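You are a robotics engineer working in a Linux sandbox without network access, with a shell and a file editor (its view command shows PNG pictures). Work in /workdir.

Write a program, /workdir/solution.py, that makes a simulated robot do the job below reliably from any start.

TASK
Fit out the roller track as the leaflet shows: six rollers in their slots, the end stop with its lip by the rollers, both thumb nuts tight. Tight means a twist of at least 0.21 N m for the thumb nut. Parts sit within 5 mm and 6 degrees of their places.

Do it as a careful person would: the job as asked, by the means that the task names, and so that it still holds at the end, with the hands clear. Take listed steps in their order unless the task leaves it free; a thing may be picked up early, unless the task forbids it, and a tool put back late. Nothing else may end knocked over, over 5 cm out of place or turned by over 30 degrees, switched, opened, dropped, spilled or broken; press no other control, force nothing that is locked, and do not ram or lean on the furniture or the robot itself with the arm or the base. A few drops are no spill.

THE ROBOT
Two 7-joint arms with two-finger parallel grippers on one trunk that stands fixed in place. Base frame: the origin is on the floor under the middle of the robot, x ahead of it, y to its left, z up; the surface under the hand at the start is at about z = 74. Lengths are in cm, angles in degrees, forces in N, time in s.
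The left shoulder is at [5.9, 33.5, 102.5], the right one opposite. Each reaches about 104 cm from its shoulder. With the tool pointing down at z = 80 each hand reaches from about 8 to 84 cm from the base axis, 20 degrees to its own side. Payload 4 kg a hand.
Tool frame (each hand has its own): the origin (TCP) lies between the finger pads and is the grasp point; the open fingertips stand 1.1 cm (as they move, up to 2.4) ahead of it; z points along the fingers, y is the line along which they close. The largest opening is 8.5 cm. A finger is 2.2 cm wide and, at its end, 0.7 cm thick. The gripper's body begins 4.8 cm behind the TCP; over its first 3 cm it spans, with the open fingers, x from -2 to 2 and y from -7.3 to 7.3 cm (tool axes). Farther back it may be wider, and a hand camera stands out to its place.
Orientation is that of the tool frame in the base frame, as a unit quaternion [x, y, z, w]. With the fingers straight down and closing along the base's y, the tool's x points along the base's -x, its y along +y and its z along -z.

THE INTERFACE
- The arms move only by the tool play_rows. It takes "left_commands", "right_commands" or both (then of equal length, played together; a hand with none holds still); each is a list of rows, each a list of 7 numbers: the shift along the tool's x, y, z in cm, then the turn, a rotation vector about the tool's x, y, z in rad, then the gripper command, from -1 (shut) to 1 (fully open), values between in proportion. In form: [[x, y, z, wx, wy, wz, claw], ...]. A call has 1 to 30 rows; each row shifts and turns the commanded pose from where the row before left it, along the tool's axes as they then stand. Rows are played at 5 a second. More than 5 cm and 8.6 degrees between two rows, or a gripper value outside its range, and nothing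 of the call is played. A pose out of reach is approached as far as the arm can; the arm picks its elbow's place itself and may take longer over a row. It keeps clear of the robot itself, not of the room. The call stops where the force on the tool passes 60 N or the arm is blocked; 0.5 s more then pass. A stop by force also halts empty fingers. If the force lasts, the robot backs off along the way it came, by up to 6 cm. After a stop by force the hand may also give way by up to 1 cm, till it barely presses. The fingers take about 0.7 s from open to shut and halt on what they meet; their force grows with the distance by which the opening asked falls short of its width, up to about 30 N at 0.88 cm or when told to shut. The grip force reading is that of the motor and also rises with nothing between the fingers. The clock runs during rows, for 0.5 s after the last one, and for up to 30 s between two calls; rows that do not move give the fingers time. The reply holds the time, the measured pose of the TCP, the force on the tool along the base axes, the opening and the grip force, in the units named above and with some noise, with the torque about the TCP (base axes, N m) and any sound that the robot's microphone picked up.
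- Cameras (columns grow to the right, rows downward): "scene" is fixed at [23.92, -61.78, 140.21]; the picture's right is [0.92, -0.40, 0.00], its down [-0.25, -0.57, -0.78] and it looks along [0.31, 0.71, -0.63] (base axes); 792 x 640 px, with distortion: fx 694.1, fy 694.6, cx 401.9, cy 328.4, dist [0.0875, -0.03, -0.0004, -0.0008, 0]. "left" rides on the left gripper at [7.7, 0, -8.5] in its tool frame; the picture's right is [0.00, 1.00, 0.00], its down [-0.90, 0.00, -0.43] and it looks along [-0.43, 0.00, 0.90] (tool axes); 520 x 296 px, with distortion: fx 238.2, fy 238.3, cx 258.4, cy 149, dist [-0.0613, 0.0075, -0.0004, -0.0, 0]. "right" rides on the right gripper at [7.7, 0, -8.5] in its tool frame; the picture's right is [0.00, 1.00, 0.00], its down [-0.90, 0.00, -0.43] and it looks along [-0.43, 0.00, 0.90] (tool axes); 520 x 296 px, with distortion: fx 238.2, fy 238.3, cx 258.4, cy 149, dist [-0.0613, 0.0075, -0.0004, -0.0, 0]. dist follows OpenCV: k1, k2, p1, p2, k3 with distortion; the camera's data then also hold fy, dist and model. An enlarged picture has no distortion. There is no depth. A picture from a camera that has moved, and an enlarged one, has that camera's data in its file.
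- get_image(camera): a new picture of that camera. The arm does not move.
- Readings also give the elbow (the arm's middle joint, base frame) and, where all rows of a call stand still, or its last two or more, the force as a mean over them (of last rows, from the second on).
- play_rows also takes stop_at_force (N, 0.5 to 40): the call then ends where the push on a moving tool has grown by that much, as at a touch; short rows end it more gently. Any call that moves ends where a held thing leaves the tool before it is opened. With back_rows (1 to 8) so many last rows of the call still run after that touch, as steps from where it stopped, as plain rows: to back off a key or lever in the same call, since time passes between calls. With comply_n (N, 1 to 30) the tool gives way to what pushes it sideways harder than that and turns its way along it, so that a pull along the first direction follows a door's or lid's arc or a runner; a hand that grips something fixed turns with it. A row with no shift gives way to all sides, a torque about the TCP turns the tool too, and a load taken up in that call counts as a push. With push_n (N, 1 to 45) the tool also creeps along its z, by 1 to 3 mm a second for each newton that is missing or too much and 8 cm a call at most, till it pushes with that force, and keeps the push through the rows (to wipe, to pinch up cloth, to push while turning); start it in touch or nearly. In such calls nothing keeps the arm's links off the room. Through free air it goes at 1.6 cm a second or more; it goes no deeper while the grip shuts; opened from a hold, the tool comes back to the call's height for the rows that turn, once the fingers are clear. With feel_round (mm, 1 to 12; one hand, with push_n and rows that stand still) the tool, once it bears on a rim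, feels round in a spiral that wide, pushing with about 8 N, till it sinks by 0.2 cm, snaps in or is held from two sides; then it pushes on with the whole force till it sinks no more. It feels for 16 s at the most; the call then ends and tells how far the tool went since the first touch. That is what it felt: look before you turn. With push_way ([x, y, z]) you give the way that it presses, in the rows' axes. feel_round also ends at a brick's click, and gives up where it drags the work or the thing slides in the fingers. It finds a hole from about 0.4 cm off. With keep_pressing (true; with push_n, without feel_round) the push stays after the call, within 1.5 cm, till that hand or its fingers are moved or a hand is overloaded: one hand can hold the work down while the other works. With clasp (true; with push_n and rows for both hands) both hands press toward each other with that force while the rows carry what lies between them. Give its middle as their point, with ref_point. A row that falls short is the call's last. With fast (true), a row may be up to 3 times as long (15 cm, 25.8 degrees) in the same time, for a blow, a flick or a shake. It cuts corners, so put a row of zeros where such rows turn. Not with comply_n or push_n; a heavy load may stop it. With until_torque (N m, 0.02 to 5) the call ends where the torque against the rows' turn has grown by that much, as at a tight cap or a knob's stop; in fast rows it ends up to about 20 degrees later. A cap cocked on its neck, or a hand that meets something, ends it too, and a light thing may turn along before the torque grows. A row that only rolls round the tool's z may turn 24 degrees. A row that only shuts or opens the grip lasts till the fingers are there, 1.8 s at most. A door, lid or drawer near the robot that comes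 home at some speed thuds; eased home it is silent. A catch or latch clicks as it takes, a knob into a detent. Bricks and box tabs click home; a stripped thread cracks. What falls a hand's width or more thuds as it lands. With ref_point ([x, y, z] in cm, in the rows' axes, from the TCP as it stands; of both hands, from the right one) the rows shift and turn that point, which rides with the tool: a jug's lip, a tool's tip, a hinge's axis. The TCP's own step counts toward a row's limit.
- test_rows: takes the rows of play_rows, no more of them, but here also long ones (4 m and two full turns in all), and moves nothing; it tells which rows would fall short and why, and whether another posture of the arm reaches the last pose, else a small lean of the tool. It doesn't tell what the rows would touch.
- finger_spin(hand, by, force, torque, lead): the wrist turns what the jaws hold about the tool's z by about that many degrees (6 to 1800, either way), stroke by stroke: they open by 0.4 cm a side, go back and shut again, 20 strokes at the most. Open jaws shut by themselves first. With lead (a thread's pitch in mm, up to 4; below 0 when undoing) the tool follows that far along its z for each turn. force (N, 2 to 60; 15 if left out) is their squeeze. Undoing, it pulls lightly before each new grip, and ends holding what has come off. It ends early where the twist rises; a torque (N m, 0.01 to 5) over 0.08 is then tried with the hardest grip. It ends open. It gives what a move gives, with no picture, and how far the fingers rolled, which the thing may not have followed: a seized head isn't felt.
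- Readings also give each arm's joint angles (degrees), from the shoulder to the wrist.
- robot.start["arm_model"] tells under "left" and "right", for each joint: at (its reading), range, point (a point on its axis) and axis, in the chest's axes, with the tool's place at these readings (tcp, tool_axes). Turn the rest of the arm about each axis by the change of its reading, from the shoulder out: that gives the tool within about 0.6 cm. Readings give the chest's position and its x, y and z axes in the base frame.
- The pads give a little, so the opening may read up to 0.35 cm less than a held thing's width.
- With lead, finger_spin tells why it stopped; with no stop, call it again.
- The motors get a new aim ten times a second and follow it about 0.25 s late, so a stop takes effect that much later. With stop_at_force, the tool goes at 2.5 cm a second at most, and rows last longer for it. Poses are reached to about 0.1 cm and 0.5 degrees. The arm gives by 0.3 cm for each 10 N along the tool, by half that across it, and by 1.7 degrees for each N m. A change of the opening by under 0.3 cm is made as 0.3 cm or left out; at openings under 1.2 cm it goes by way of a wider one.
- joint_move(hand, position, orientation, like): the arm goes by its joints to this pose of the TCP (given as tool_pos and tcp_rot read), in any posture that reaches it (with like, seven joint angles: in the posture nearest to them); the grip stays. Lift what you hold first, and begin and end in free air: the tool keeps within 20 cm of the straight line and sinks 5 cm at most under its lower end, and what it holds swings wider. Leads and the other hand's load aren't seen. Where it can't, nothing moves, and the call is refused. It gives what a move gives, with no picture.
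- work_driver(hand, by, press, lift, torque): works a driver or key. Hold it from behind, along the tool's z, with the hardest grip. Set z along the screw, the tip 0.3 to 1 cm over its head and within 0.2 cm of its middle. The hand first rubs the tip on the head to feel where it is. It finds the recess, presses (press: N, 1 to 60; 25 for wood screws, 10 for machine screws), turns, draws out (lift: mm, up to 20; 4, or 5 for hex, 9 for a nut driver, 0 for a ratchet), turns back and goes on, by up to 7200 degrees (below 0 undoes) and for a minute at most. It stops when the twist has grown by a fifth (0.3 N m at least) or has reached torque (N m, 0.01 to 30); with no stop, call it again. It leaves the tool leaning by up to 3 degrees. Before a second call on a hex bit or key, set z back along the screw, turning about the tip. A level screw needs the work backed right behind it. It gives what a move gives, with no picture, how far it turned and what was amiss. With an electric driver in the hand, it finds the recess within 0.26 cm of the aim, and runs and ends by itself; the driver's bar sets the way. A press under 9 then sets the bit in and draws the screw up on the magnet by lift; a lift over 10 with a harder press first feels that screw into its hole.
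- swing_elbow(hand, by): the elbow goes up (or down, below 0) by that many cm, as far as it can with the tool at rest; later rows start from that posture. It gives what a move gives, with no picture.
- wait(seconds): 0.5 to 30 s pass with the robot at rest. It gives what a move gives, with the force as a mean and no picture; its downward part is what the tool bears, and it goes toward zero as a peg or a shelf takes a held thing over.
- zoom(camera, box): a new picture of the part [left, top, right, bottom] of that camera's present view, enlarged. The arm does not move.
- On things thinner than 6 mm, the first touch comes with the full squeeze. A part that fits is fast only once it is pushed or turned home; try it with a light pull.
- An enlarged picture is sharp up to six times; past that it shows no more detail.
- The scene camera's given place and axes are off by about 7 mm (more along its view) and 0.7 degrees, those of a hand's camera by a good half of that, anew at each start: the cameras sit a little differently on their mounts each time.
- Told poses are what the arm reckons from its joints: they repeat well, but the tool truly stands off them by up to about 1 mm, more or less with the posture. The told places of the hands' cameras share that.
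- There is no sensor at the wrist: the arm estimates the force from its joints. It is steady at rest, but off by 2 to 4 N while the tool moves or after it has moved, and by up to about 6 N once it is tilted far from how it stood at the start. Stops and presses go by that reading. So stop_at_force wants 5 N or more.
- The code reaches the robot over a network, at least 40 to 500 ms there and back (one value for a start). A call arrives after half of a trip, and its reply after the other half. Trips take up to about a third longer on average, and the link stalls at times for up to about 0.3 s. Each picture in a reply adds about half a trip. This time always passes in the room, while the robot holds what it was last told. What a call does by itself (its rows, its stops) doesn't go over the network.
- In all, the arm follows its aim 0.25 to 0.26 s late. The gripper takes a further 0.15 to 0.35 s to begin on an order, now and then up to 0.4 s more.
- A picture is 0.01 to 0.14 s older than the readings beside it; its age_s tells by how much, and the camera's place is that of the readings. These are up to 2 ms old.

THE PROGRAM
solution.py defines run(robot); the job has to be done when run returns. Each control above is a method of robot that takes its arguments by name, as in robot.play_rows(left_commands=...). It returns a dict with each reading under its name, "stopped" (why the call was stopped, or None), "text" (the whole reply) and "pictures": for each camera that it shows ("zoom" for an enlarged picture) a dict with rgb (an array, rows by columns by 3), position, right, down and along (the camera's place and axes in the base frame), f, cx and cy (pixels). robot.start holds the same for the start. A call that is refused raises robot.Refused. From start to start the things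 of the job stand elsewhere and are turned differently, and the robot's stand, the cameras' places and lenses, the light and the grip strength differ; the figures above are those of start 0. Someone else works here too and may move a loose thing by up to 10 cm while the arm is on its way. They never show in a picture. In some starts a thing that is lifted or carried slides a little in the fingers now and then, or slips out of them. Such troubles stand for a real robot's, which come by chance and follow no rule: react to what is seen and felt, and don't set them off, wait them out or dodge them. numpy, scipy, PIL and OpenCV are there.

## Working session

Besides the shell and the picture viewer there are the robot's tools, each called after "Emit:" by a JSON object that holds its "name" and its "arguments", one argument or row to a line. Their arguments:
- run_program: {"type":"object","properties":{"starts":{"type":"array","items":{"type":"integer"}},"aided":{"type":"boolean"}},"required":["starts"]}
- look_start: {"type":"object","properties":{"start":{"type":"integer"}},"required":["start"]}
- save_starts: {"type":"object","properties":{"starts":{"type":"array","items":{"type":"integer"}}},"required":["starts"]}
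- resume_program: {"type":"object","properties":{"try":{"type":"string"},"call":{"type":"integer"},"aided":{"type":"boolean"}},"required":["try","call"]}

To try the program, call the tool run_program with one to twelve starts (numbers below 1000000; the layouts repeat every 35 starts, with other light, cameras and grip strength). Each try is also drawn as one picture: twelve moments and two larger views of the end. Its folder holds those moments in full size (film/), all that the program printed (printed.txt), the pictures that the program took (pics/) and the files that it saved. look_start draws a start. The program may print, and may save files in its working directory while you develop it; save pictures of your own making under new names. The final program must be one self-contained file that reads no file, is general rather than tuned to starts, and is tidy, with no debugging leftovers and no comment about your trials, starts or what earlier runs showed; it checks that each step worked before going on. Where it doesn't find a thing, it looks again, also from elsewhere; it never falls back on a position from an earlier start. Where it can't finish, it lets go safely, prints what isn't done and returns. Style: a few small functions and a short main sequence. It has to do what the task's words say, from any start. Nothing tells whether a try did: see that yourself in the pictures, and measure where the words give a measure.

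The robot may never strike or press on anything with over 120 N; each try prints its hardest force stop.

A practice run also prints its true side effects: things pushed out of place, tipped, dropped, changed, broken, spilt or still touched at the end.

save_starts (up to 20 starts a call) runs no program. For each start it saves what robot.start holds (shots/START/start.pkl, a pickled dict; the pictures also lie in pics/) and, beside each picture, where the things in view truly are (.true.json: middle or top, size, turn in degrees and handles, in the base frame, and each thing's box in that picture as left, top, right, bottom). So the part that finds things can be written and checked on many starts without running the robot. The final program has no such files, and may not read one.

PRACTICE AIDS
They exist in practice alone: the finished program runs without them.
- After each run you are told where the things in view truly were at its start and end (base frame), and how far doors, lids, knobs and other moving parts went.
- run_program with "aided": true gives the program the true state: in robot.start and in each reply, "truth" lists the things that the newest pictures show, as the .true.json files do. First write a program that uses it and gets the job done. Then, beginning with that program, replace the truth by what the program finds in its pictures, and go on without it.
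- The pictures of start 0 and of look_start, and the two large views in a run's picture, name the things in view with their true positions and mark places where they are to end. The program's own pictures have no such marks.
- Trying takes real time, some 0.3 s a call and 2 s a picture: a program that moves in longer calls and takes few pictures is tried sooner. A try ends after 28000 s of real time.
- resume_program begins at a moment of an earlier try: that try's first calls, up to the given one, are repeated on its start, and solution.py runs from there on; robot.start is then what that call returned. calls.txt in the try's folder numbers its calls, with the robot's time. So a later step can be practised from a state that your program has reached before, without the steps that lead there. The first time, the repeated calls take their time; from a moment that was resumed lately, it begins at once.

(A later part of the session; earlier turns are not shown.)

```bash
cd /workdir; cat src/a_geom.py src/b_vision.py
```

```text
"""Fit out the roller track: four steel rollers, two rubber rollers, the end stop, two thumb nuts.

Lengths are in cm and angles in degrees; a pose is a 4 x 4 matrix in the base frame.
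The hand cameras are calibrated on the track itself. Every part is found by its colours
and measured by fitting its outline: before it is gripped, in the grip, and in its place.
"""
from collections import Counter, namedtuple
from contextlib import suppress
from copy import copy
from itertools import combinations, product

import cv2
import numpy as np
from numpy.linalg import inv, norm
from scipy.optimize import differential_evolution
from scipy.spatial.transform import Rotation

TABLE = 74.0
RAIL_TOP, AXLE_HEIGHT, STUD_TOP, STUD_X, STOP_PLATE = 5.0, 4.0, 6.75, 7.6, 0.4
NUT_SET_ON, NUT_TIGHT, THREAD = 6.9, 6.2, 0.125  # heights of its middle, and the pitch
SLOT_Y = [31.8, 26.8, 21.8, 16.8, 11.8, 6.8]
LEAFLET = ["steel", "steel", "steel", "rubber", "steel", "rubber"]  # from the open end to the stop


# ---------------------------------------------------------------- poses and shapes

def pose(x=0.0, y=0.0, z=0.0, yaw=0.0, pitch=0.0, roll=0.0):
    return placed([x, y, z], Rotation.from_euler("ZYX", [yaw, pitch, roll], degrees=True).as_matrix())


def placed(position, axes):
    result = np.eye(4)
    result[:3, :3], result[:3, 3] = axes, position
    return result


def nudge(six):
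    """The pose of a shift and a rotation vector."""
    return placed(six[:3], Rotation.from_rotvec(six[3:6], degrees=True).as_matrix())


def apply(at, points):
    return np.asarray(points, float) @ at[:3, :3].T + at[:3, 3]


def apart(a, b):
    return norm(a[:3, 3] - b[:3, 3])


def angle(a, b):
    return np.degrees(np.arccos(np.clip(np.dot(a, b), -1, 1)))


def box(xs, ys, zs):
    return np.array(list(product(xs, ys, zs)), float)


def turned(profile, sides=24):
    """Corners of a convex body round z; the profile lists (radius, z)."""
    a = np.arange(sides) * 2 * np.pi / sides
    return np.vstack([np.c_[r * np.cos(a), r * np.sin(a), np.full(sides, z)] for r, z in profile])


def track_shape():
    """Origin on the table between the studs, y along the rails. A shape is a list of convex bodies."""
    bodies = [box((-9.5, 9.5), (-2.2, 2.2), (4.6, RAIL_TOP))]
    bodies += [box((-6.8, 6.8), ys, (0, 1.6)) for ys in ((3.45, 4.85), (33.15, 34.55))]
    cuts = [-2.2, *SLOT_Y[::-1], 34.8]
    for side, (a, b) in product((1, -1), zip(cuts, cuts[1:])):
        wall, first, last = (6.8 * side, 7.2 * side), a in SLOT_Y, b in SLOT_Y
        tooth = [box(wall, (a + first * gap, b - last * gap), [z])
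                 for gap, z in ((0.47, 3.4), (0.47, 4.5), (0.75, RAIL_TOP))]
        bodies += [box((6.8 * side, 9.5 * side), (a, b), (0, 0.25)), box(wall, (a, b), (0, 3.6)), np.vstack(tooth)]
    return bodies


def roller_shape(radius):
    """Origin in the middle, x along the axle."""
    return [turned([(r, -half), (r, half)], sides)[:, [2, 0, 1]]
            for r, half, sides in ((radius, 6.3, 24), (1.35, 6.5, 24), (0.4, 8, 12))]


def stop_shape():
    """Origin under the middle of the plate, y toward the lip."""
    return [box((-9.5, 9.5), (-2, 2), (0, STOP_PLATE)), box((-3.6, 3.6), (1.6, 2), (0, 4.95))]


def nut_shape():
    """Origin in the middle; the knob, and the hub under it."""
    return [turned([(1.455, -0.4), (1.455, 0.8)]), turned([(0.75, -0.8), (0.75, -0.4)], 12)]


def tip_ahead(gap):
    """How far the fingertips stand ahead of the TCP; they swing forward as they close."""
    return np.sqrt(5.75 ** 2 - (gap / 2 - 0.55) ** 2) - 3.3


def finger_shape(gap):
    tip, inner = tip_ahead(gap), gap / 2
    profiles = [(1.15, [(inner, tip), (inner + 0.75, tip), (inner + 1.4, tip - 3.2), (inner, tip - 3.8)]),
                (1.5, [(inner + 1.4, tip - 3.2), (inner + 3.2, tip - 4.8), (inner + 3.2, tip - 5.6), (inner, tip - 3.8)]),
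                (2.0, [(inner, tip - 4.2), (inner + 3.2, tip - 5.2), (7.0, -8.0), (0.5, -7.0)])]
    return [np.array([(x, side * y, z) for x in (-half, half) for y, z in corners])
            for side in (1, -1) for half, corners in profiles]


# ---------------------------------------------------------------- seeing

# colour: the class of the outline's inside; faint: weight of an edge that parts no classes;
# patches: (class, outline of the patch, share that must show it, or must not if below 0);
# holes: lighter spots within the outline
Kind = namedtuple("Kind", "shape colour faint heights yaws patches holes", defaults=(0.0, (), (), (), ()))


def strip(xs, ys):
    return box(xs, ys, [0])[[0, 1, 3, 2], :2]


def disc(radius, x=0.0, y=0.0):
    return turned([(radius, 0)], 12)[:, :2] + (x, y)


def roller_kind(radius, colour, share):
    patches = [(colour, strip(xs, (-1.1, 1.1)), share) for xs in ((-6, -2), (-2, 2), (2, 6))]
    patches += [(colour, strip((-6, 6), ys), -0.6) for ys in ((-2.9, -2.1), (2.1, 2.9))]
    patches += [(colour, strip((x, x + 1), (-1.3, 1.3)), -0.5) for x in (-8.2, 7.2)]
    patches += [("plain", strip((-6.2, 6.2), (-1.2, 1.2)), 0.7)]
    gleams = [box((6.5 * side, 7.9 * side), (-0.14, 0.14), [0.4]) for side in (1, -1)]
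    return Kind(roller_shape(radius), "plain" if colour == "shiny" else "shade", 0.3, (2.3, 1.5, 4.0, 5.4), range(0, 180, 5), patches, gleams)


KINDS = {
    "track": Kind(track_shape(), "blue", 0.0, (0.0,), range(0, 360, 4),
                  [("blue", strip((x, x + 2), (y, y + 16)), 0.4) for x in (-9, 7) for y in (1, 18)]
                  + [("blue", strip((-8, 8), (-2.5, 1.5)), 0.5), ("blue", strip((-6, 6), (33, 35)), 0.3),
                     ("blue", strip((-4, 4), (7, 31)), -0.7)]),
    "steel": roller_kind(1.51, "shiny", 0.2),
    "rubber": roller_kind(1.55, "dark", 0.7),
    "stop": Kind(stop_shape(), "orange", 0.0, (0.0, 5.0), range(0, 180, 5),
                 [("orange", strip((x, x + 6), (-1.7, 1.7)), 0.6) for x in (-9, -3, 3)]
                 + [("orange", strip((x, x + 1.5), (-2, 2)), -0.6) for x in (-11.5, 10)],
                 [turned([(0.5, STOP_PLATE / 2)]) + (x, 0, 0) for x in (-STUD_X, STUD_X)]),
    "nut": Kind(nut_shape(), "black", 0.0, (0.8, 6.2), [0],
                [("dark", disc(1.2), 0.75)] + [("dark", disc(0.7, *at), -0.25) for at in disc(2.8)[::2]]),
}


def ramp(value, low, high):
    return np.clip((value - low) / (high - low), 0, 1)


class View:
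    """A hand camera's picture without distortion, scaled so that the table is (1, 1, 1)."""

    def __init__(self, hand, picture):
        self.hand, self.f, self.centre = hand, picture["f"], np.array([picture["cx"], picture["cy"]])
        axes = Rotation.from_matrix(np.c_[picture["right"], picture["down"], picture["along"]]).as_matrix()
        self.tool, self.told = hand.at, placed(apply(hand.at, [7.7, 0, -8.5]), axes)
        rgb = picture["rgb"].astype(np.float32)
        if "dist" in picture:
            lens, pinhole = (np.array([[self.f, 0, picture["cx"]], [0, fy, picture["cy"]], [0, 0, 1]])
                             for fy in (picture["fy"], self.f))
            maps = cv2.initUndistortRectifyMap(lens, np.array(picture["dist"], float), None, pinhole,
                                               rgb.shape[1::-1], cv2.CV_32FC1)
            rgb = cv2.remap(rgb, *maps, cv2.INTER_CUBIC, borderMode=cv2.BORDER_REPLICATE)
        if hand.white is None:
            hand.white = np.median(rgb[:len(rgb) // 2].reshape(-1, 3), axis=0)
        self.rgb = cv2.GaussianBlur(np.maximum(rgb, 0) / hand.white, (0, 0), 0.6)
        self.classes = self.classify()
        self.free = np.ones(rgb.shape[:2], np.float32)

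    @property
    def camera(self):
        return self.told @ self.hand.mount

    def without(self, things, margin=0.012):
        """The same view, blind where it shows these things (shape, pose)."""
        hidden = self.cover([self.project(apply(at, body)) for shape, at in things for body in shape])
        view = copy(self)
        view.free = self.free * (1 - cv2.dilate(hidden, np.ones((int(self.f * margin) * 2 + 1,) * 2, np.uint8)))
        return view

    def classify(self):
        red, green, blue = cv2.split(cv2.GaussianBlur(self.rgb, (0, 0), 0.6))
        light = (red + green + blue) / 3
        warmth = (red - blue) / (red + blue + 0.2)
        plain = ramp(abs(warmth), 0.2, 0.1)
        return {"blue": ramp(-warmth, 0.1, 0.25), "plain": plain, "light": light,
                "orange": ramp((red - green) / (red + green + 0.1), 0.17, 0.27),
                "dark": ramp(light, 0.62, 0.42) * plain, "shade": np.clip(-np.log(light + 0.02), 0, 2) * plain,
                "black": np.clip(0.3 - np.log(np.max([red, green, blue], axis=0) + 0.02), 0, 2.5)}

    def project(self, points):
        """Pixels of points in the base frame; far outside the picture for those behind the camera."""
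        camera = self.camera
        local = (points - camera[:3, 3]) @ camera[:3, :3]
        depth = local[..., 2:]
        return np.where(depth > 1.0, local[..., :2] / np.maximum(depth, 1.0) * self.f + self.centre, -1e5)

    def cover(self, bodies, scale=1):
        """Mask of what the projected bodies cover."""
        mask = np.zeros(np.array(self.rgb.shape[:2]) * scale, np.uint8)
        for pixels in bodies:
            pixels = pixels[pixels[:, 0] > -1e5]
            if len(pixels) > 2:
                hull = cv2.convexHull(np.round(((pixels + 0.5) * scale - 0.5) * 16).astype(np.int32))
                cv2.fillConvexPoly(mask, hull, 1, shift=4)
        return mask


def sample(image, pixels):
    return cv2.remap(image, pixels.astype(np.float32), None, cv2.INTER_LINEAR)


def rim(body, pixels, step):
    """Points along the outline of a convex body, and the outward normals there."""
    start = cv2.convexHull(pixels.astype(np.float32), returnPoints=False)[:, 0]
    end = np.roll(start, -1)
    edge = pixels[end] - pixels[start]
    length = norm(edge, axis=1) + 1e-9
    walk = np.arange(step / 2, length.sum(), step) if pixels.min() > -1e4 else []
    k = np.searchsorted(length.cumsum(), walk)
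    left = ((length.cumsum()[k] - walk) / length[k])[:, None]
    return np.c_[body[start[k]] * left + body[end[k]] * (1 - left), edge[k, ::-1] * (1, -1) / length[k, None]]


def outline(view, kind, at):
    """Points of the shape on its outline in the view, their pixels, and the outward normals there."""
    bodies = [view.project(apply(at, body)) for body in kind.shape]
    step = np.clip(np.ptp(np.vstack(bodies), axis=0).max() / 16, 1.0, 3.0)
    outer = np.vstack([rim(body, pixels, step) for body, pixels in zip(kind.shape, bodies)])
    inner = [rim(hole, view.project(apply(at, hole)), step / 2) * (1, 1, 1, -1, -1) for hole in kind.holes]
    points, normals = np.hsplit(np.vstack([outer, *inner]), [3])
    pixels = view.project(apply(at, points))
    keep = ((pixels > 3) & (pixels < np.array(view.rgb.shape[1::-1]) - 4)).all(axis=1)
    if keep.any():
        beside = pixels[keep, None] + normals[keep, None] * np.array([1.2, 2.5])[:, None]
        covered = sample(view.cover(bodies, 2), beside * 2 + 0.5).any(axis=1) & (np.flatnonzero(keep) < len(outer))
        keep[keep] = ~covered & (sample(view.free, beside) > 0.9).all(axis=1)
    return points[keep], pixels[keep], normals[keep]


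def find_edges(view, kind, pixels, normals, reach):
    """How far along each normal the object's edge lies, and whether there is one."""
    steps = np.arange(-np.ceil(reach) - 2.5, np.ceil(reach) + 2.6, 0.5)
    line = pixels[:, None] + normals[:, None] * steps[:, None]
    rgb, inside, free = (sample(image, line) for image in (view.rgb, view.classes[kind.colour], view.free))
    change = norm(rgb[:, 2:-6] - rgb[:, 6:-2], axis=2)
    parting = (np.maximum(inside[:, :-8] - inside[:, 8:], 0) + kind.faint) * free[:, 4:-4]
    before, here, after = change[:, :-2], change[:, 1:-1], change[:, 2:]
    steps, noise = steps[5:-5], 0.03 + 0.07 * rgb[:, 5:-5].mean(axis=2)
    strength = np.sqrt(here) * parting[:, 1:-1] * (here >= before) * (here >= after) * (here > noise) * (parting[:, 1:-1] > 0.25)
    best = np.arange(len(pixels)), (strength * (1 - 0.3 * abs(steps) / steps[-1])).argmax(axis=1)
    fine = (after[best] - before[best]) / np.maximum(2 * here[best] - before[best] - after[best], 1e-6)
    return steps[best[1]] + np.clip(fine, -1, 1) / 4, strength[best] > 0


def edge_matches(view, kind, at, reach):
    """Outline points with the edges found within reach (cm) of them, and the number of points tried."""
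    points, pixels, normals = outline(view, kind, at)
    if not len(points):
        return points, pixels, normals, 0
    scale = view.f / np.median(norm(apply(at, points) - view.told[:3, 3], axis=1))
    offset, found = find_edges(view, kind, pixels, normals, max(reach * scale, 1.5))
    return points[found], (pixels + normals * offset[:, None])[found], normals[found], len(points)


def adjust(sights, poses, count, reach):
    """The numbers x, each about 1 at most, that lay the outlines on the edges; and the share that lies there.

    sights: pairs of view and kind; poses(x): the thing's pose for each of them.
    """
    x, share = np.zeros(count), 0.0

    def misses(x):
        return np.concatenate([((view.project(apply(at, points)) - edges) * normals).sum(axis=1)
                               for (view, _), at, (points, edges, normals, _) in zip(sights, poses(x), matches)])

    for near in (reach, reach * 0.7, reach * 0.4, 0.15, 0.1):
        matches = [edge_matches(*sight, at, near) for sight, at in zip(sights, poses(x))]
        trust = np.concatenate([np.full(len(points), 80 / max(tried, 40)) for points, _, _, tried in matches])
        if len(trust) < 12:
            return x, 0.0
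        miss = misses(x)
        slopes = np.array([(misses(x + step) - miss) * 100 for step in np.eye(count) / 100])
        for soft in max(0.5, near * 4) * np.array([2, 1, 1, 1]):
            weighted = slopes * trust / (1 + (miss / soft) ** 2)
            step = -np.linalg.solve(weighted @ slopes.T + np.eye(count), weighted @ miss + x)
            x, miss = x + step, miss + step @ slopes
        share = (abs(miss) < 1.0).sum() / sum(match[3] for match in matches)
    return x, share


def fit(views, kind, at, freedom, pivot=np.eye(4), reach=0.5):
    """The pose near this one whose outline lies on the views' edges, and the share that does.

    freedom: how far it may plausibly shift along and turn about the axes of the pivot, which rides on it.
    """
    def poses(x):
        return [at @ pivot @ nudge(x * freedom) @ inv(pivot)] * len(views)

    x, share = adjust([(view, kind) for view in views], poses, 6, reach)
    return poses(x)[0], share


def align(view, kind, at, moves):
    """Of the poses at @ move, the one whose outline meets the most edges."""
    points, _, normals = outline(view, kind, at)
    if len(points) < 8:
        return at
    poses = at @ moves
    pixels = view.project(points @ poses[:, :3, :3].transpose(0, 2, 1) + poses[:, None, :3, 3])
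    change = norm(sample(view.rgb, pixels - normals * 1.5) - sample(view.rgb, pixels + normals * 1.5), axis=2)
    inside, outside = (sample(view.classes[kind.colour], pixels + normals * k) for k in (-2.5, 2.5))
    parting = np.maximum(inside - outside, 0) + kind.faint * inside
    evidence = np.sqrt(np.minimum(change, 0.8)) * np.minimum(parting, 0.6) * sample(view.free, pixels)
    return poses[evidence.sum(axis=1).argmax()]


def moves(**ranges):
    """All poses on a grid; each keyword of pose() gives (from, to, step)."""
    steps = [np.arange(low, high + step / 2, step) for low, high, step in ranges.values()]
    return np.array([pose(**dict(zip(ranges, values))) for values in product(*steps)])


def from_above(view, height, xs, ys):
    """The view's classes on a level grid at this height over the table; 0 where nothing is seen."""
    pixels = view.project(np.stack([*np.meshgrid(xs, ys), np.full((len(ys), len(xs)), TABLE + height)], axis=-1))
    maps = {name: sample(image, pixels) for name, image in {**view.classes, "free": view.free}.items()}
    wide = cv2.getStructuringElement(cv2.MORPH_ELLIPSE, (int(3.4 / (xs[1] - xs[0])) | 1,) * 2)
    streak = cv2.morphologyEx(maps["light"], cv2.MORPH_TOPHAT, wide)
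    maps["shiny"] = ramp(streak, 0.15, 0.35) * ramp(maps["light"], 0.8, 1.0) * maps["plain"]
    return {name: image * maps["free"] for name, image in maps.items()}


def search(view, kind, height, middle, span, cell=0.3):
    """Poses at this height where the view shows the kind's patches of colour, best first."""
    xs, ys = (np.arange(m - s, m + s, cell) for m, s in zip(middle, span))
    maps = from_above(view, height, xs, ys)
    half = int(max(norm(corners, axis=1).max() for _, corners, _ in kind.patches) / cell) + 2
    best, best_yaw = np.zeros((2, len(ys), len(xs)), np.float32)
    for yaw in kind.yaws:
        total, fits = 0.0, True
        for name, corners, need in kind.patches:
            kernel = np.zeros((2 * half + 1, 2 * half + 1), np.float32)
            cv2.fillConvexPoly(kernel, np.round(corners @ pose(yaw=yaw)[:2, :2].T / cell + half).astype(np.int32), 1)
            seen, shown = (cv2.filter2D(maps[key], -1, kernel / kernel.sum(), borderType=cv2.BORDER_CONSTANT)
                           for key in ("free", name))
            share = shown / np.maximum(seen, 0.4)
            share = share if need > 0 else 1 - share
            total, fits = total + share * (0.5 + 0.5 * seen), fits & (share > abs(need))
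            if not fits.any():
                break
        best_yaw[total * fits > best] = yaw
        best = np.maximum(best, total * fits)
    found = []
    while best.max() > 0 and len(found) < 10:
        row, column = np.unravel_index(cv2.GaussianBlur(best, (0, 0), 1).argmax(), best.shape)
        found.append(pose(xs[column], ys[row], TABLE + height, best_yaw[row, column]))
        cv2.circle(best, (int(column), int(row)), int(2.5 / cell), 0, -1)
    return found


PADS = Kind([box((-0.95, 0.95), ys, zs) * (1, side, 1) for side in (1, -1)
             for ys, zs in (((4.21, 5.02), (0.4, 0.94)), ((4.21, 4.22), (-2.3, 0.94)))], "shade")
SLIDES = {"track": moves(x=(-2, 2, 0.5), y=(-4, 4, 0.5), yaw=(-4, 4, 1)), "nut": moves(x=(-0.8, 0.8, 0.2), y=(-0.8, 0.8, 0.2))}
SLIDES["steel"] = SLIDES["rubber"] = SLIDES["stop"] = moves(x=(-3, 3, 0.25), y=(-1, 1, 0.2), yaw=(-6, 6, 1.5))
ON_TABLE = [1, 1, 0, 0, 0, 2]
FREEDOM = {"track": [1, 1, 0.5, 0, 0, 2], "stop": [1, 1, 0.1, 0.3, 0.3, 3], "nut": [0.5, 0.5, 0.03, 0, 0, 0]}
FREEDOM["steel"] = FREEDOM["rubber"] = [1, 1, 0.1, 0, 0.4, 3]


def calibrate(views, track):
    """Find how a camera sits on its mount, from where its views show the wide open pads and the track."""
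    hand, bare = views[0].hand, [copy(view) for view in views]
    hand.mount, camera = np.eye(4), inv(views[0].tool) @ views[0].told
    for view in bare:
        view.free = np.ones_like(view.free)
    shifts = camera @ moves(x=(-0.8, 0.8, 0.1), y=(-0.8, 0.8, 0.1), z=(-1.6, 1.6, 0.4)) @ inv(camera)
    hand.mount = np.median([inv(view.told) @ view.tool @ inv(align(view, PADS, view.tool, shifts)) @ view.told for view in bare], axis=0)
    track = fit(views, KINDS["track"], align(views[0], KINDS["track"], track, SLIDES["track"]), ON_TABLE, reach=0.8)[0]

    def poses(x):
        things = [view.tool for view in views] + [track @ nudge(x[6:] * ON_TABLE)] * len(views)
        return [view.camera @ inv(view.camera @ nudge(x[:6] * 0.35)) @ at for view, at in zip(views * 2, things)]

    sights = [(view, PADS) for view in bare] + [(view, KINDS["track"]) for view in views]
    hand.mount = hand.mount @ nudge(adjust(sights, poses, 12, 0.35)[0][:6] * 0.35)


def resembles(view, name, at):
    """Whether enough of it is in sight and, for a roller, an axle stands out and the drum is of its kind."""
    def shown(image, xs, ys):
        return sample(image, view.project(apply(at, box(xs, ys, [0]))).reshape(len(xs), len(ys), 2))

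    if sample(view.free, view.project(apply(at, np.vstack(KINDS[name].shape)))[None]).mean() < 0.45:
        return False
    if name not in LEAFLET:
        return True
    light = view.classes["light"]
    ends = [shown(light, side * np.array([7.3, 7.5, 7.7]), np.linspace(-0.9, 0.9, 13)).mean(axis=0) for side in (1, -1)]
    axle = max(end[4:9].max() - max(end[:4].min(), end[9:].min()) for end in ends)
    streak = np.median(shown(light, np.linspace(-5, 5, 11), np.linspace(-1.1, 1.1, 12)), axis=0).max()
    return axle > 0.13 and (streak > 0.75) == (name == "steel")


def measure(view, name, at):
    """The pose near this one at which the view shows such a thing, and how surely (0 to 1)."""
    starts = at, align(view, KINDS[name], at, SLIDES[name])
    return max((fit([view], KINDS[name], start, FREEDOM[name]) for start in starts), key=lambda one: one[1])


def detect(views, name, heights, middle, span, doubtful=np.inf, known=()):
    """The poses at which the views show such a thing; the known ones, then those on which most views agree.

    Beyond x = doubtful one view is not enough, as it may show a drawing on the leaflet.
    """
    seen, found, size = [], list(known), np.maximum(np.ptp(np.vstack(KINDS[name].shape), axis=0), [0, 0, 7])
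    for view, height in product(views, heights):
        for guess in search(view, KINDS[name], height, middle, span, 0.5 if name == "track" else 0.3):
            turns = (0, 180) if name == "stop" else (0,)
            at, share = max((measure(view, name, guess @ pose(yaw=turn)) for turn in turns), key=lambda one: one[1])
            seen += [(at, share, view)] * int(share > 0.55 and resembles(view, name, at))

    def support(at):
        return sum(max((share for there, share, source in seen if source is view and apart(at, there) < 1), default=0) for view in views)

    for at, _, _ in sorted(seen, key=lambda one: -support(one[0]) - one[1] / 2):
        taken = any((abs(inv(other) @ at)[:3, 3] < size).all() for other in found)
        if not taken and (at[0, 3] < doubtful or support(at) > 1):
            found.append(at)
    return found


def locate(views, name, at):
    """The pose near this one on which all views agree, now free in height too."""
    return fit(views, KINDS[name], at, np.maximum(FREEDOM[name], [0, 0, 0.5, 0, 0, 0]), reach=0.3)[0]


def blobs(views, colour, size, middle, span, cell=0.5):
    """The middles of the blobs of about this size that most views show in this colour."""
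    xs, ys = (np.arange(m - s, m + s, cell) for m, s in zip(middle, span))
    votes = []
    for height in range(1, 8):
        maps = [from_above(view, height, xs, ys) for view in views]
        vote = sum(one[colour] for one in maps) / (sum(one["free"] for one in maps) + 0.5)
        votes.append(np.subtract(*(cv2.GaussianBlur(vote, (0, 0), size * share / cell) for share in (0.17, 0.85))))
    best = np.max(votes, axis=0)
    for _ in range(int(20 / size) + 1):
        row, column = np.unravel_index(best.argmax(), best.shape)
        yield np.array([xs[column], ys[row], TABLE + 1 + np.argmax(votes, axis=0)[row, column]])
        cv2.circle(best, (int(column), int(row)), int(size * 0.7 / cell), 0, -1)


def match_silhouette(views, kind, colour, near):
    """The pose near this point, any way up, that best covers the colour in the views; and how surely (0 to 1)."""
    gains = [(view.classes[colour] * 2 - 1) * view.free for view in views]

    def loss(at):
        bodies = [apply(at, body) for body in kind.shape]
        return -sum(cv2.copyTo(gain, view.cover(map(view.project, bodies))).sum() for view, gain in zip(views, gains))

    def best_round(yaw, roll):
        bounds = np.array([*near, yaw, 0, roll])[:, None] + np.outer([2.5, 2.5, 2.5, 100, 40, 50], [-1, 1])
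        six = differential_evolution(lambda six: loss(pose(*six)), bounds, popsize=8, maxiter=50, polish=False).x
        return fit(views, kind, pose(*six), [0.5, 0.5, 0.5, 5, 5, 5], reach=0.4)

    return min((best_round(*start) for start in product((0, 180), (0, 90, 180, 270))), key=lambda one: loss(one[0]))


def right_way_up(name, at):
    """The same pose, but a flat lying nut is levelled, and upside down if its knob is down on the table."""
    if name != "nut" or abs(at[2, 2]) < 0.9:
        return at
    knob = apply(at, [0, 0, 0.2])
    return pose(*knob, roll=180 * (knob[2] < TABLE + 0.8)) @ pose(z=-0.2)


def find_fallen(views, name, middle, span, doubtful):
    """The poses, any way up, at which several views show such a thing. Beyond x = doubtful it has to lie low."""
    kind, colour = KINDS[name], KINDS[name].patches[0][0]
    for near in blobs(views, colour, np.ptp(np.vstack(kind.shape), axis=0).max(), middle, span):
        seeing = [view for view in views if sample(view.free, view.project(near)[None, None]).any()]
        if len(seeing) > 1 and (near[0] < doubtful or near[2] < TABLE + 3.5):
            at, share = match_silhouette(seeing, kind, colour, near)
            if share > 0.55:
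                yield right_way_up(name, at)
```

```bash
cd /workdir; cat src/c_hand.py src/d_plan.py
```

```text
# ---------------------------------------------------------------- moving

DOWN = pose(pitch=180)
REACH, WRIST = 72.3, 31.0  # shoulder to wrist at the most; wrist to TCP


class Setback(Exception):
    """A move went otherwise than meant."""


def unpack(at):
    """A tool pose as position, heading, and lean from straight down (rotation vector, level)."""
    axis = np.cross([0, 0, -1], at[:3, 2])
    lean = axis / max(norm(axis), 1e-9) * leaning(at)
    upright = inv(nudge(np.r_[0, 0, 0, lean])) @ at @ DOWN
    return np.r_[at[:3, 3], np.degrees(np.arctan2(upright[1, 0], upright[0, 0])), lean[:2]]


def pack(six):
    return nudge([*six[:3], *six[4:], 0]) @ pose(yaw=six[3]) @ DOWN


def leaning(at):
    return angle(at[:3, 2], [0, 0, -1])


def raised(at, by):
    return pose(z=by) @ at


class Hand:
    def __init__(self, robot, side):
        self.robot, self.side, self.sense = robot, side, 1 if side == "left" else -1
        self.shoulder = np.add(robot.start["chest position"], robot.start["arm_model"][side]["point"][1])
        self.mount, self.white, self.claw, self.took_at = np.eye(4), None, 1.0, None
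        self.rest = pose(38, 42 * self.sense, 100, 90 * self.sense) @ DOWN
        self.read(robot.start)

    def read(self, reply):
        self.at = placed(reply[self.side + "_tool_pos"], Rotation.from_quat(reply[self.side + "_tcp_rot"]).as_matrix())
        self.gap, self.wrist = reply[self.side + "_finger_gap"], reply[self.side + "_joint angles"][6]
        return reply

    def play(self, rows, **options):
        return self.read(self.robot.play_rows(**{self.side + "_commands": rows}, **options))

    def stretch(self, at):
        """From the shoulder to the wrist, with the tool at this pose."""
        return apply(at, [0, 0, -WRIST]) - self.shoulder

    def bearing(self, at):
        return np.degrees(np.arctan2(*self.stretch(at)[1::-1]))

    def twist(self, at):
        """The last joint's angle that this pose needs with the elbow up."""
        return 180 - (self.sense * (unpack(at)[3] - self.bearing(at))) % 360

    def can_reach(self, at):
        return norm(self.stretch(at)) < REACH and abs(self.twist(at)) < 160

    def drawn_in(self, at):
        """The pose, moved level toward the shoulder as far as needed to lie within reach."""
        arm = self.stretch(at)
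        excess = max(1 - np.sqrt(REACH ** 2 - arm[2] ** 2) / norm(arm[:2]), 0)
        return pose(*(-arm[:2] * excess)) @ at

    def unwound(self, at, twist):
        """As unpack, with the heading that the last joint reaches without passing its end."""
        six = unpack(at)
        six[3] += 360 * np.round((self.bearing(at) + self.sense * (180 - twist) - six[3]) / 360)
        return six

    def move(self, *goals, step=4.0, **options):
        """Go through the poses in straight lines, step cm a row; False if something stopped the hand."""
        last, at, rows = self.unwound(self.at, self.wrist), self.at, []
        for goal in goals:
            six = self.unwound(goal, self.twist(goal))
            short = (six[3] - last[3] + 180) % 360 - 180
            six[3] = last[3] + short if abs(short) < 25 else six[3]
            change = six - last
            count = int(max(norm(change[:3]) / step, (abs(change[3]) + norm(change[4:])) / min(8, step * 4))) + 1
            for k in range(1, count + 1):
                row, at = inv(at) @ pack(last + change * k / count), pack(last + change * k / count)
                rows.append([*row[:3, 3].tolist(), *Rotation.from_matrix(row[:3, :3]).as_rotvec().tolist(), self.claw])
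            last = six
        rows += [[0] * 6 + [self.claw]]
        return not any(self.play(rows[k:k + 30], **options)["stopped"] for k in range(0, len(rows), 30))

    def settle(self, goal):
        """Go to the pose and trim what is left over."""
        for _ in range(4):
            self.move(goal, step=1.0)
            if apart(self.at, goal) < 0.04:
                return

    def grip(self, gap):
        self.claw = float(np.clip(gap / 4.25 - 1, -1, 1))
        self.play([[0] * 6 + [self.claw]] * 2)

    def spin(self, by, torque):
        """Turn what lies between the fingers down a thread, and open. How far it went, and if it took the torque."""
        reply = self.read(self.robot.finger_spin(hand=self.side, by=by, force=15, torque=torque, lead=THREAD * 10))
        self.claw = self.gap / 4.25 - 1
        return reply.get("fingers rolled", 0), "rose to the torque" in (reply["stopped"] or "")

    def feel_in(self):
        """Bearing on a stud, feel round until the hole drops over it."""
        self.play([[0] * 6 + [self.claw]] * 2, push_n=7, feel_round=5, push_way=(-self.at[2, :3]).tolist())

    def look(self):
        view = View(self, self.robot.get_image(camera=self.side)["pictures"][self.side])
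        return view.without([(finger_shape(self.gap), self.at)])

# ---------------------------------------------------------------- choosing a grip

# frames: where the pads may meet the part, with z against their way in; the later ones serve if it has fallen over;
# depth: how far the fingertips pass that; turns: yaws that leave the part the same;
# rolls: sideways slants that it gives way to as the fingers shut;
# slants: ways to set it aside, best first: level; so that it tips onto its foot; half righted; as it lies
Hold = namedtuple("Hold", "frames depth width opening turns rolls slants")
STOP_FRAMES = [pose(0, 1.8, 3.3), pose(0, -0.8, 0.2, roll=90), pose(6.2, 1.7, 0.2, roll=-90), pose(-6.2, 1.7, 0.2, roll=-90)]
NUT_FRAMES = [pose(z=0.25), pose(z=0.25, pitch=90), pose(z=0.25, pitch=-90), pose(x=-0.4, roll=180)]
HOLDS = {"steel": Hold([pose()], 0.75, 3.0, 4.1, (0, 180), range(-18, 19, 6), [pose()]),
         "rubber": Hold([pose()], 0.75, 3.1, 4.2, (0, 180), range(-18, 19, 6), [pose()]),
         "stop": Hold([frame @ pose(yaw=yaw) for frame in STOP_FRAMES for yaw in (0, 180)], 1.6, 0.4, 2.8, (0,),
                      range(-40, 41, 8), [pose(roll=roll) for roll in (0, -45, 50, -90, 128)]),
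         "nut": Hold(NUT_FRAMES, 0.5, 2.9, 4.5, range(0, 360, 15), (0,),
                     [pose(pitch=pitch) for pitch in (0, 20, -20, 35, -35, 100, -100, 180)])}
LEANS, STEEP_LEANS = (0, 4, -4, 8, -8, 12, -12, 16, -16, 24, -24, 32, -32), (40, -40, 48, -48)
Plan = namedtuple("Plan", "cost hand part take give goal")


def grasp(hold, frame, lean, roll=0):
    """The tool's pose in the part's frame; lean is about the line along which the fingers close."""
    pads = frame @ pose(z=0.9 * abs(np.sin(np.radians(lean)))) @ DOWN @ pose(roll=roll) @ pose(pitch=lean)
    return pads @ pose(z=hold.depth - tip_ahead(hold.width) - hold.width / 2 * abs(np.sin(np.radians(roll))))


def hand_points(gap):
    """Points all over the fingers, the camera and the wrist, in the tool's frame."""
    bodies = finger_shape(gap) + [box((4, 10.5), (-2.5, 2.5), (-12, -6.5)), turned([(4.7, -8), (4.7, -25)], 6)]
    return np.vstack([np.linspace(a, b, 8) for body in bodies for a, b in combinations(body, 2)])


class Relief:
    """The height of the table with these things (shape, pose) on it."""
    CELL, CORNER = 0.2, np.array([20, -70])

    def __init__(self, things):
        self.heights, layers = np.full((700, 450), TABLE, np.float32), []
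        for corners in (apply(at, body) for shape, at in things for body in shape):
            levels = np.unique(corners[:, 2].round(1))
            layers += [(top, corners[corners[:, 2] > low - 0.06]) for low, top in zip(levels, levels[1:])]
        for top, corners in sorted(layers, key=lambda layer: layer[0]):
            cv2.fillConvexPoly(self.heights, cv2.convexHull(self.cells(corners).round().astype(np.int32)), top)
        widened = (cv2.dilate(self.heights, cv2.getStructuringElement(cv2.MORPH_ELLIPSE, (size, size))) for size in (1, 3, 5, 7))
        self.heights = cv2.merge(list(widened))

    def cells(self, points):
        return (points[:, :2] - self.CORNER) / self.CELL

    def under(self, points):
        """For each point the greatest heights within 0, 1, 2 and 3 cells."""
        return sample(self.heights, self.cells(points)[None])[0]

    def tightness(self, points):
        """0 with room all round the points, more where things come close, endless where they touch."""
        margins = (points[:, 2:] > self.under(points) + 0.2).all(axis=0).sum()
        return (np.inf, 6, 1.5, 0.5, 0)[margins]


def crowding(points, edge):
    """How far the points pass a board that stands at this x and leans back, as the leaflet does."""
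    return max((points[:, 0] - edge - (points[:, 2] - TABLE) * 0.45).max(), 0)


def best_plan(hands, part, goals, leans, relief, edge, chance):
    """The easiest way for one hand to take the part and set it at one of the goals, or None."""
    hold, plans = HOLDS[part.name], []
    points = hand_points(hold.opening), hand_points(hold.width + 0.7)
    edge = max(edge, apply(part.at, np.vstack(KINDS[part.name].shape))[:, 0].max())

    def effort(hand, at, points):
        if leaning(at) > 50 or not (hand.can_reach(at) and hand.can_reach(raised(at, 3))):
            return np.inf
        points = apply(at, points)
        return norm(hand.stretch(at)) / 10 + (hand.twist(at) / 90) ** 2 + relief.tightness(points) + 3 * crowding(points, edge)

    for hand, frame, lean in product(hands, hold.frames, leans):
        give = grasp(hold, frame, lean)
        takes = [(pose(yaw=turn) @ grasp(hold, frame, lean, roll), abs(lean) / 8 + abs(roll) / 4)
                 for turn, roll in product(hold.turns, hold.rolls)]
        cost, take = min(((effort(hand, part.at @ take, points[0]) + extra, take) for take, extra in takes), key=lambda one: one[0])
        for goal in goals if cost < np.inf else ():
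            total = cost + effort(hand, goal @ give, points[1]) + apart(part.at, goal) / 20
            plans.append(Plan(total + chance(), hand, part, take, give, goal))
    return min((plan for plan in plans if plan.cost < np.inf), key=lambda plan: plan.cost, default=None)
```

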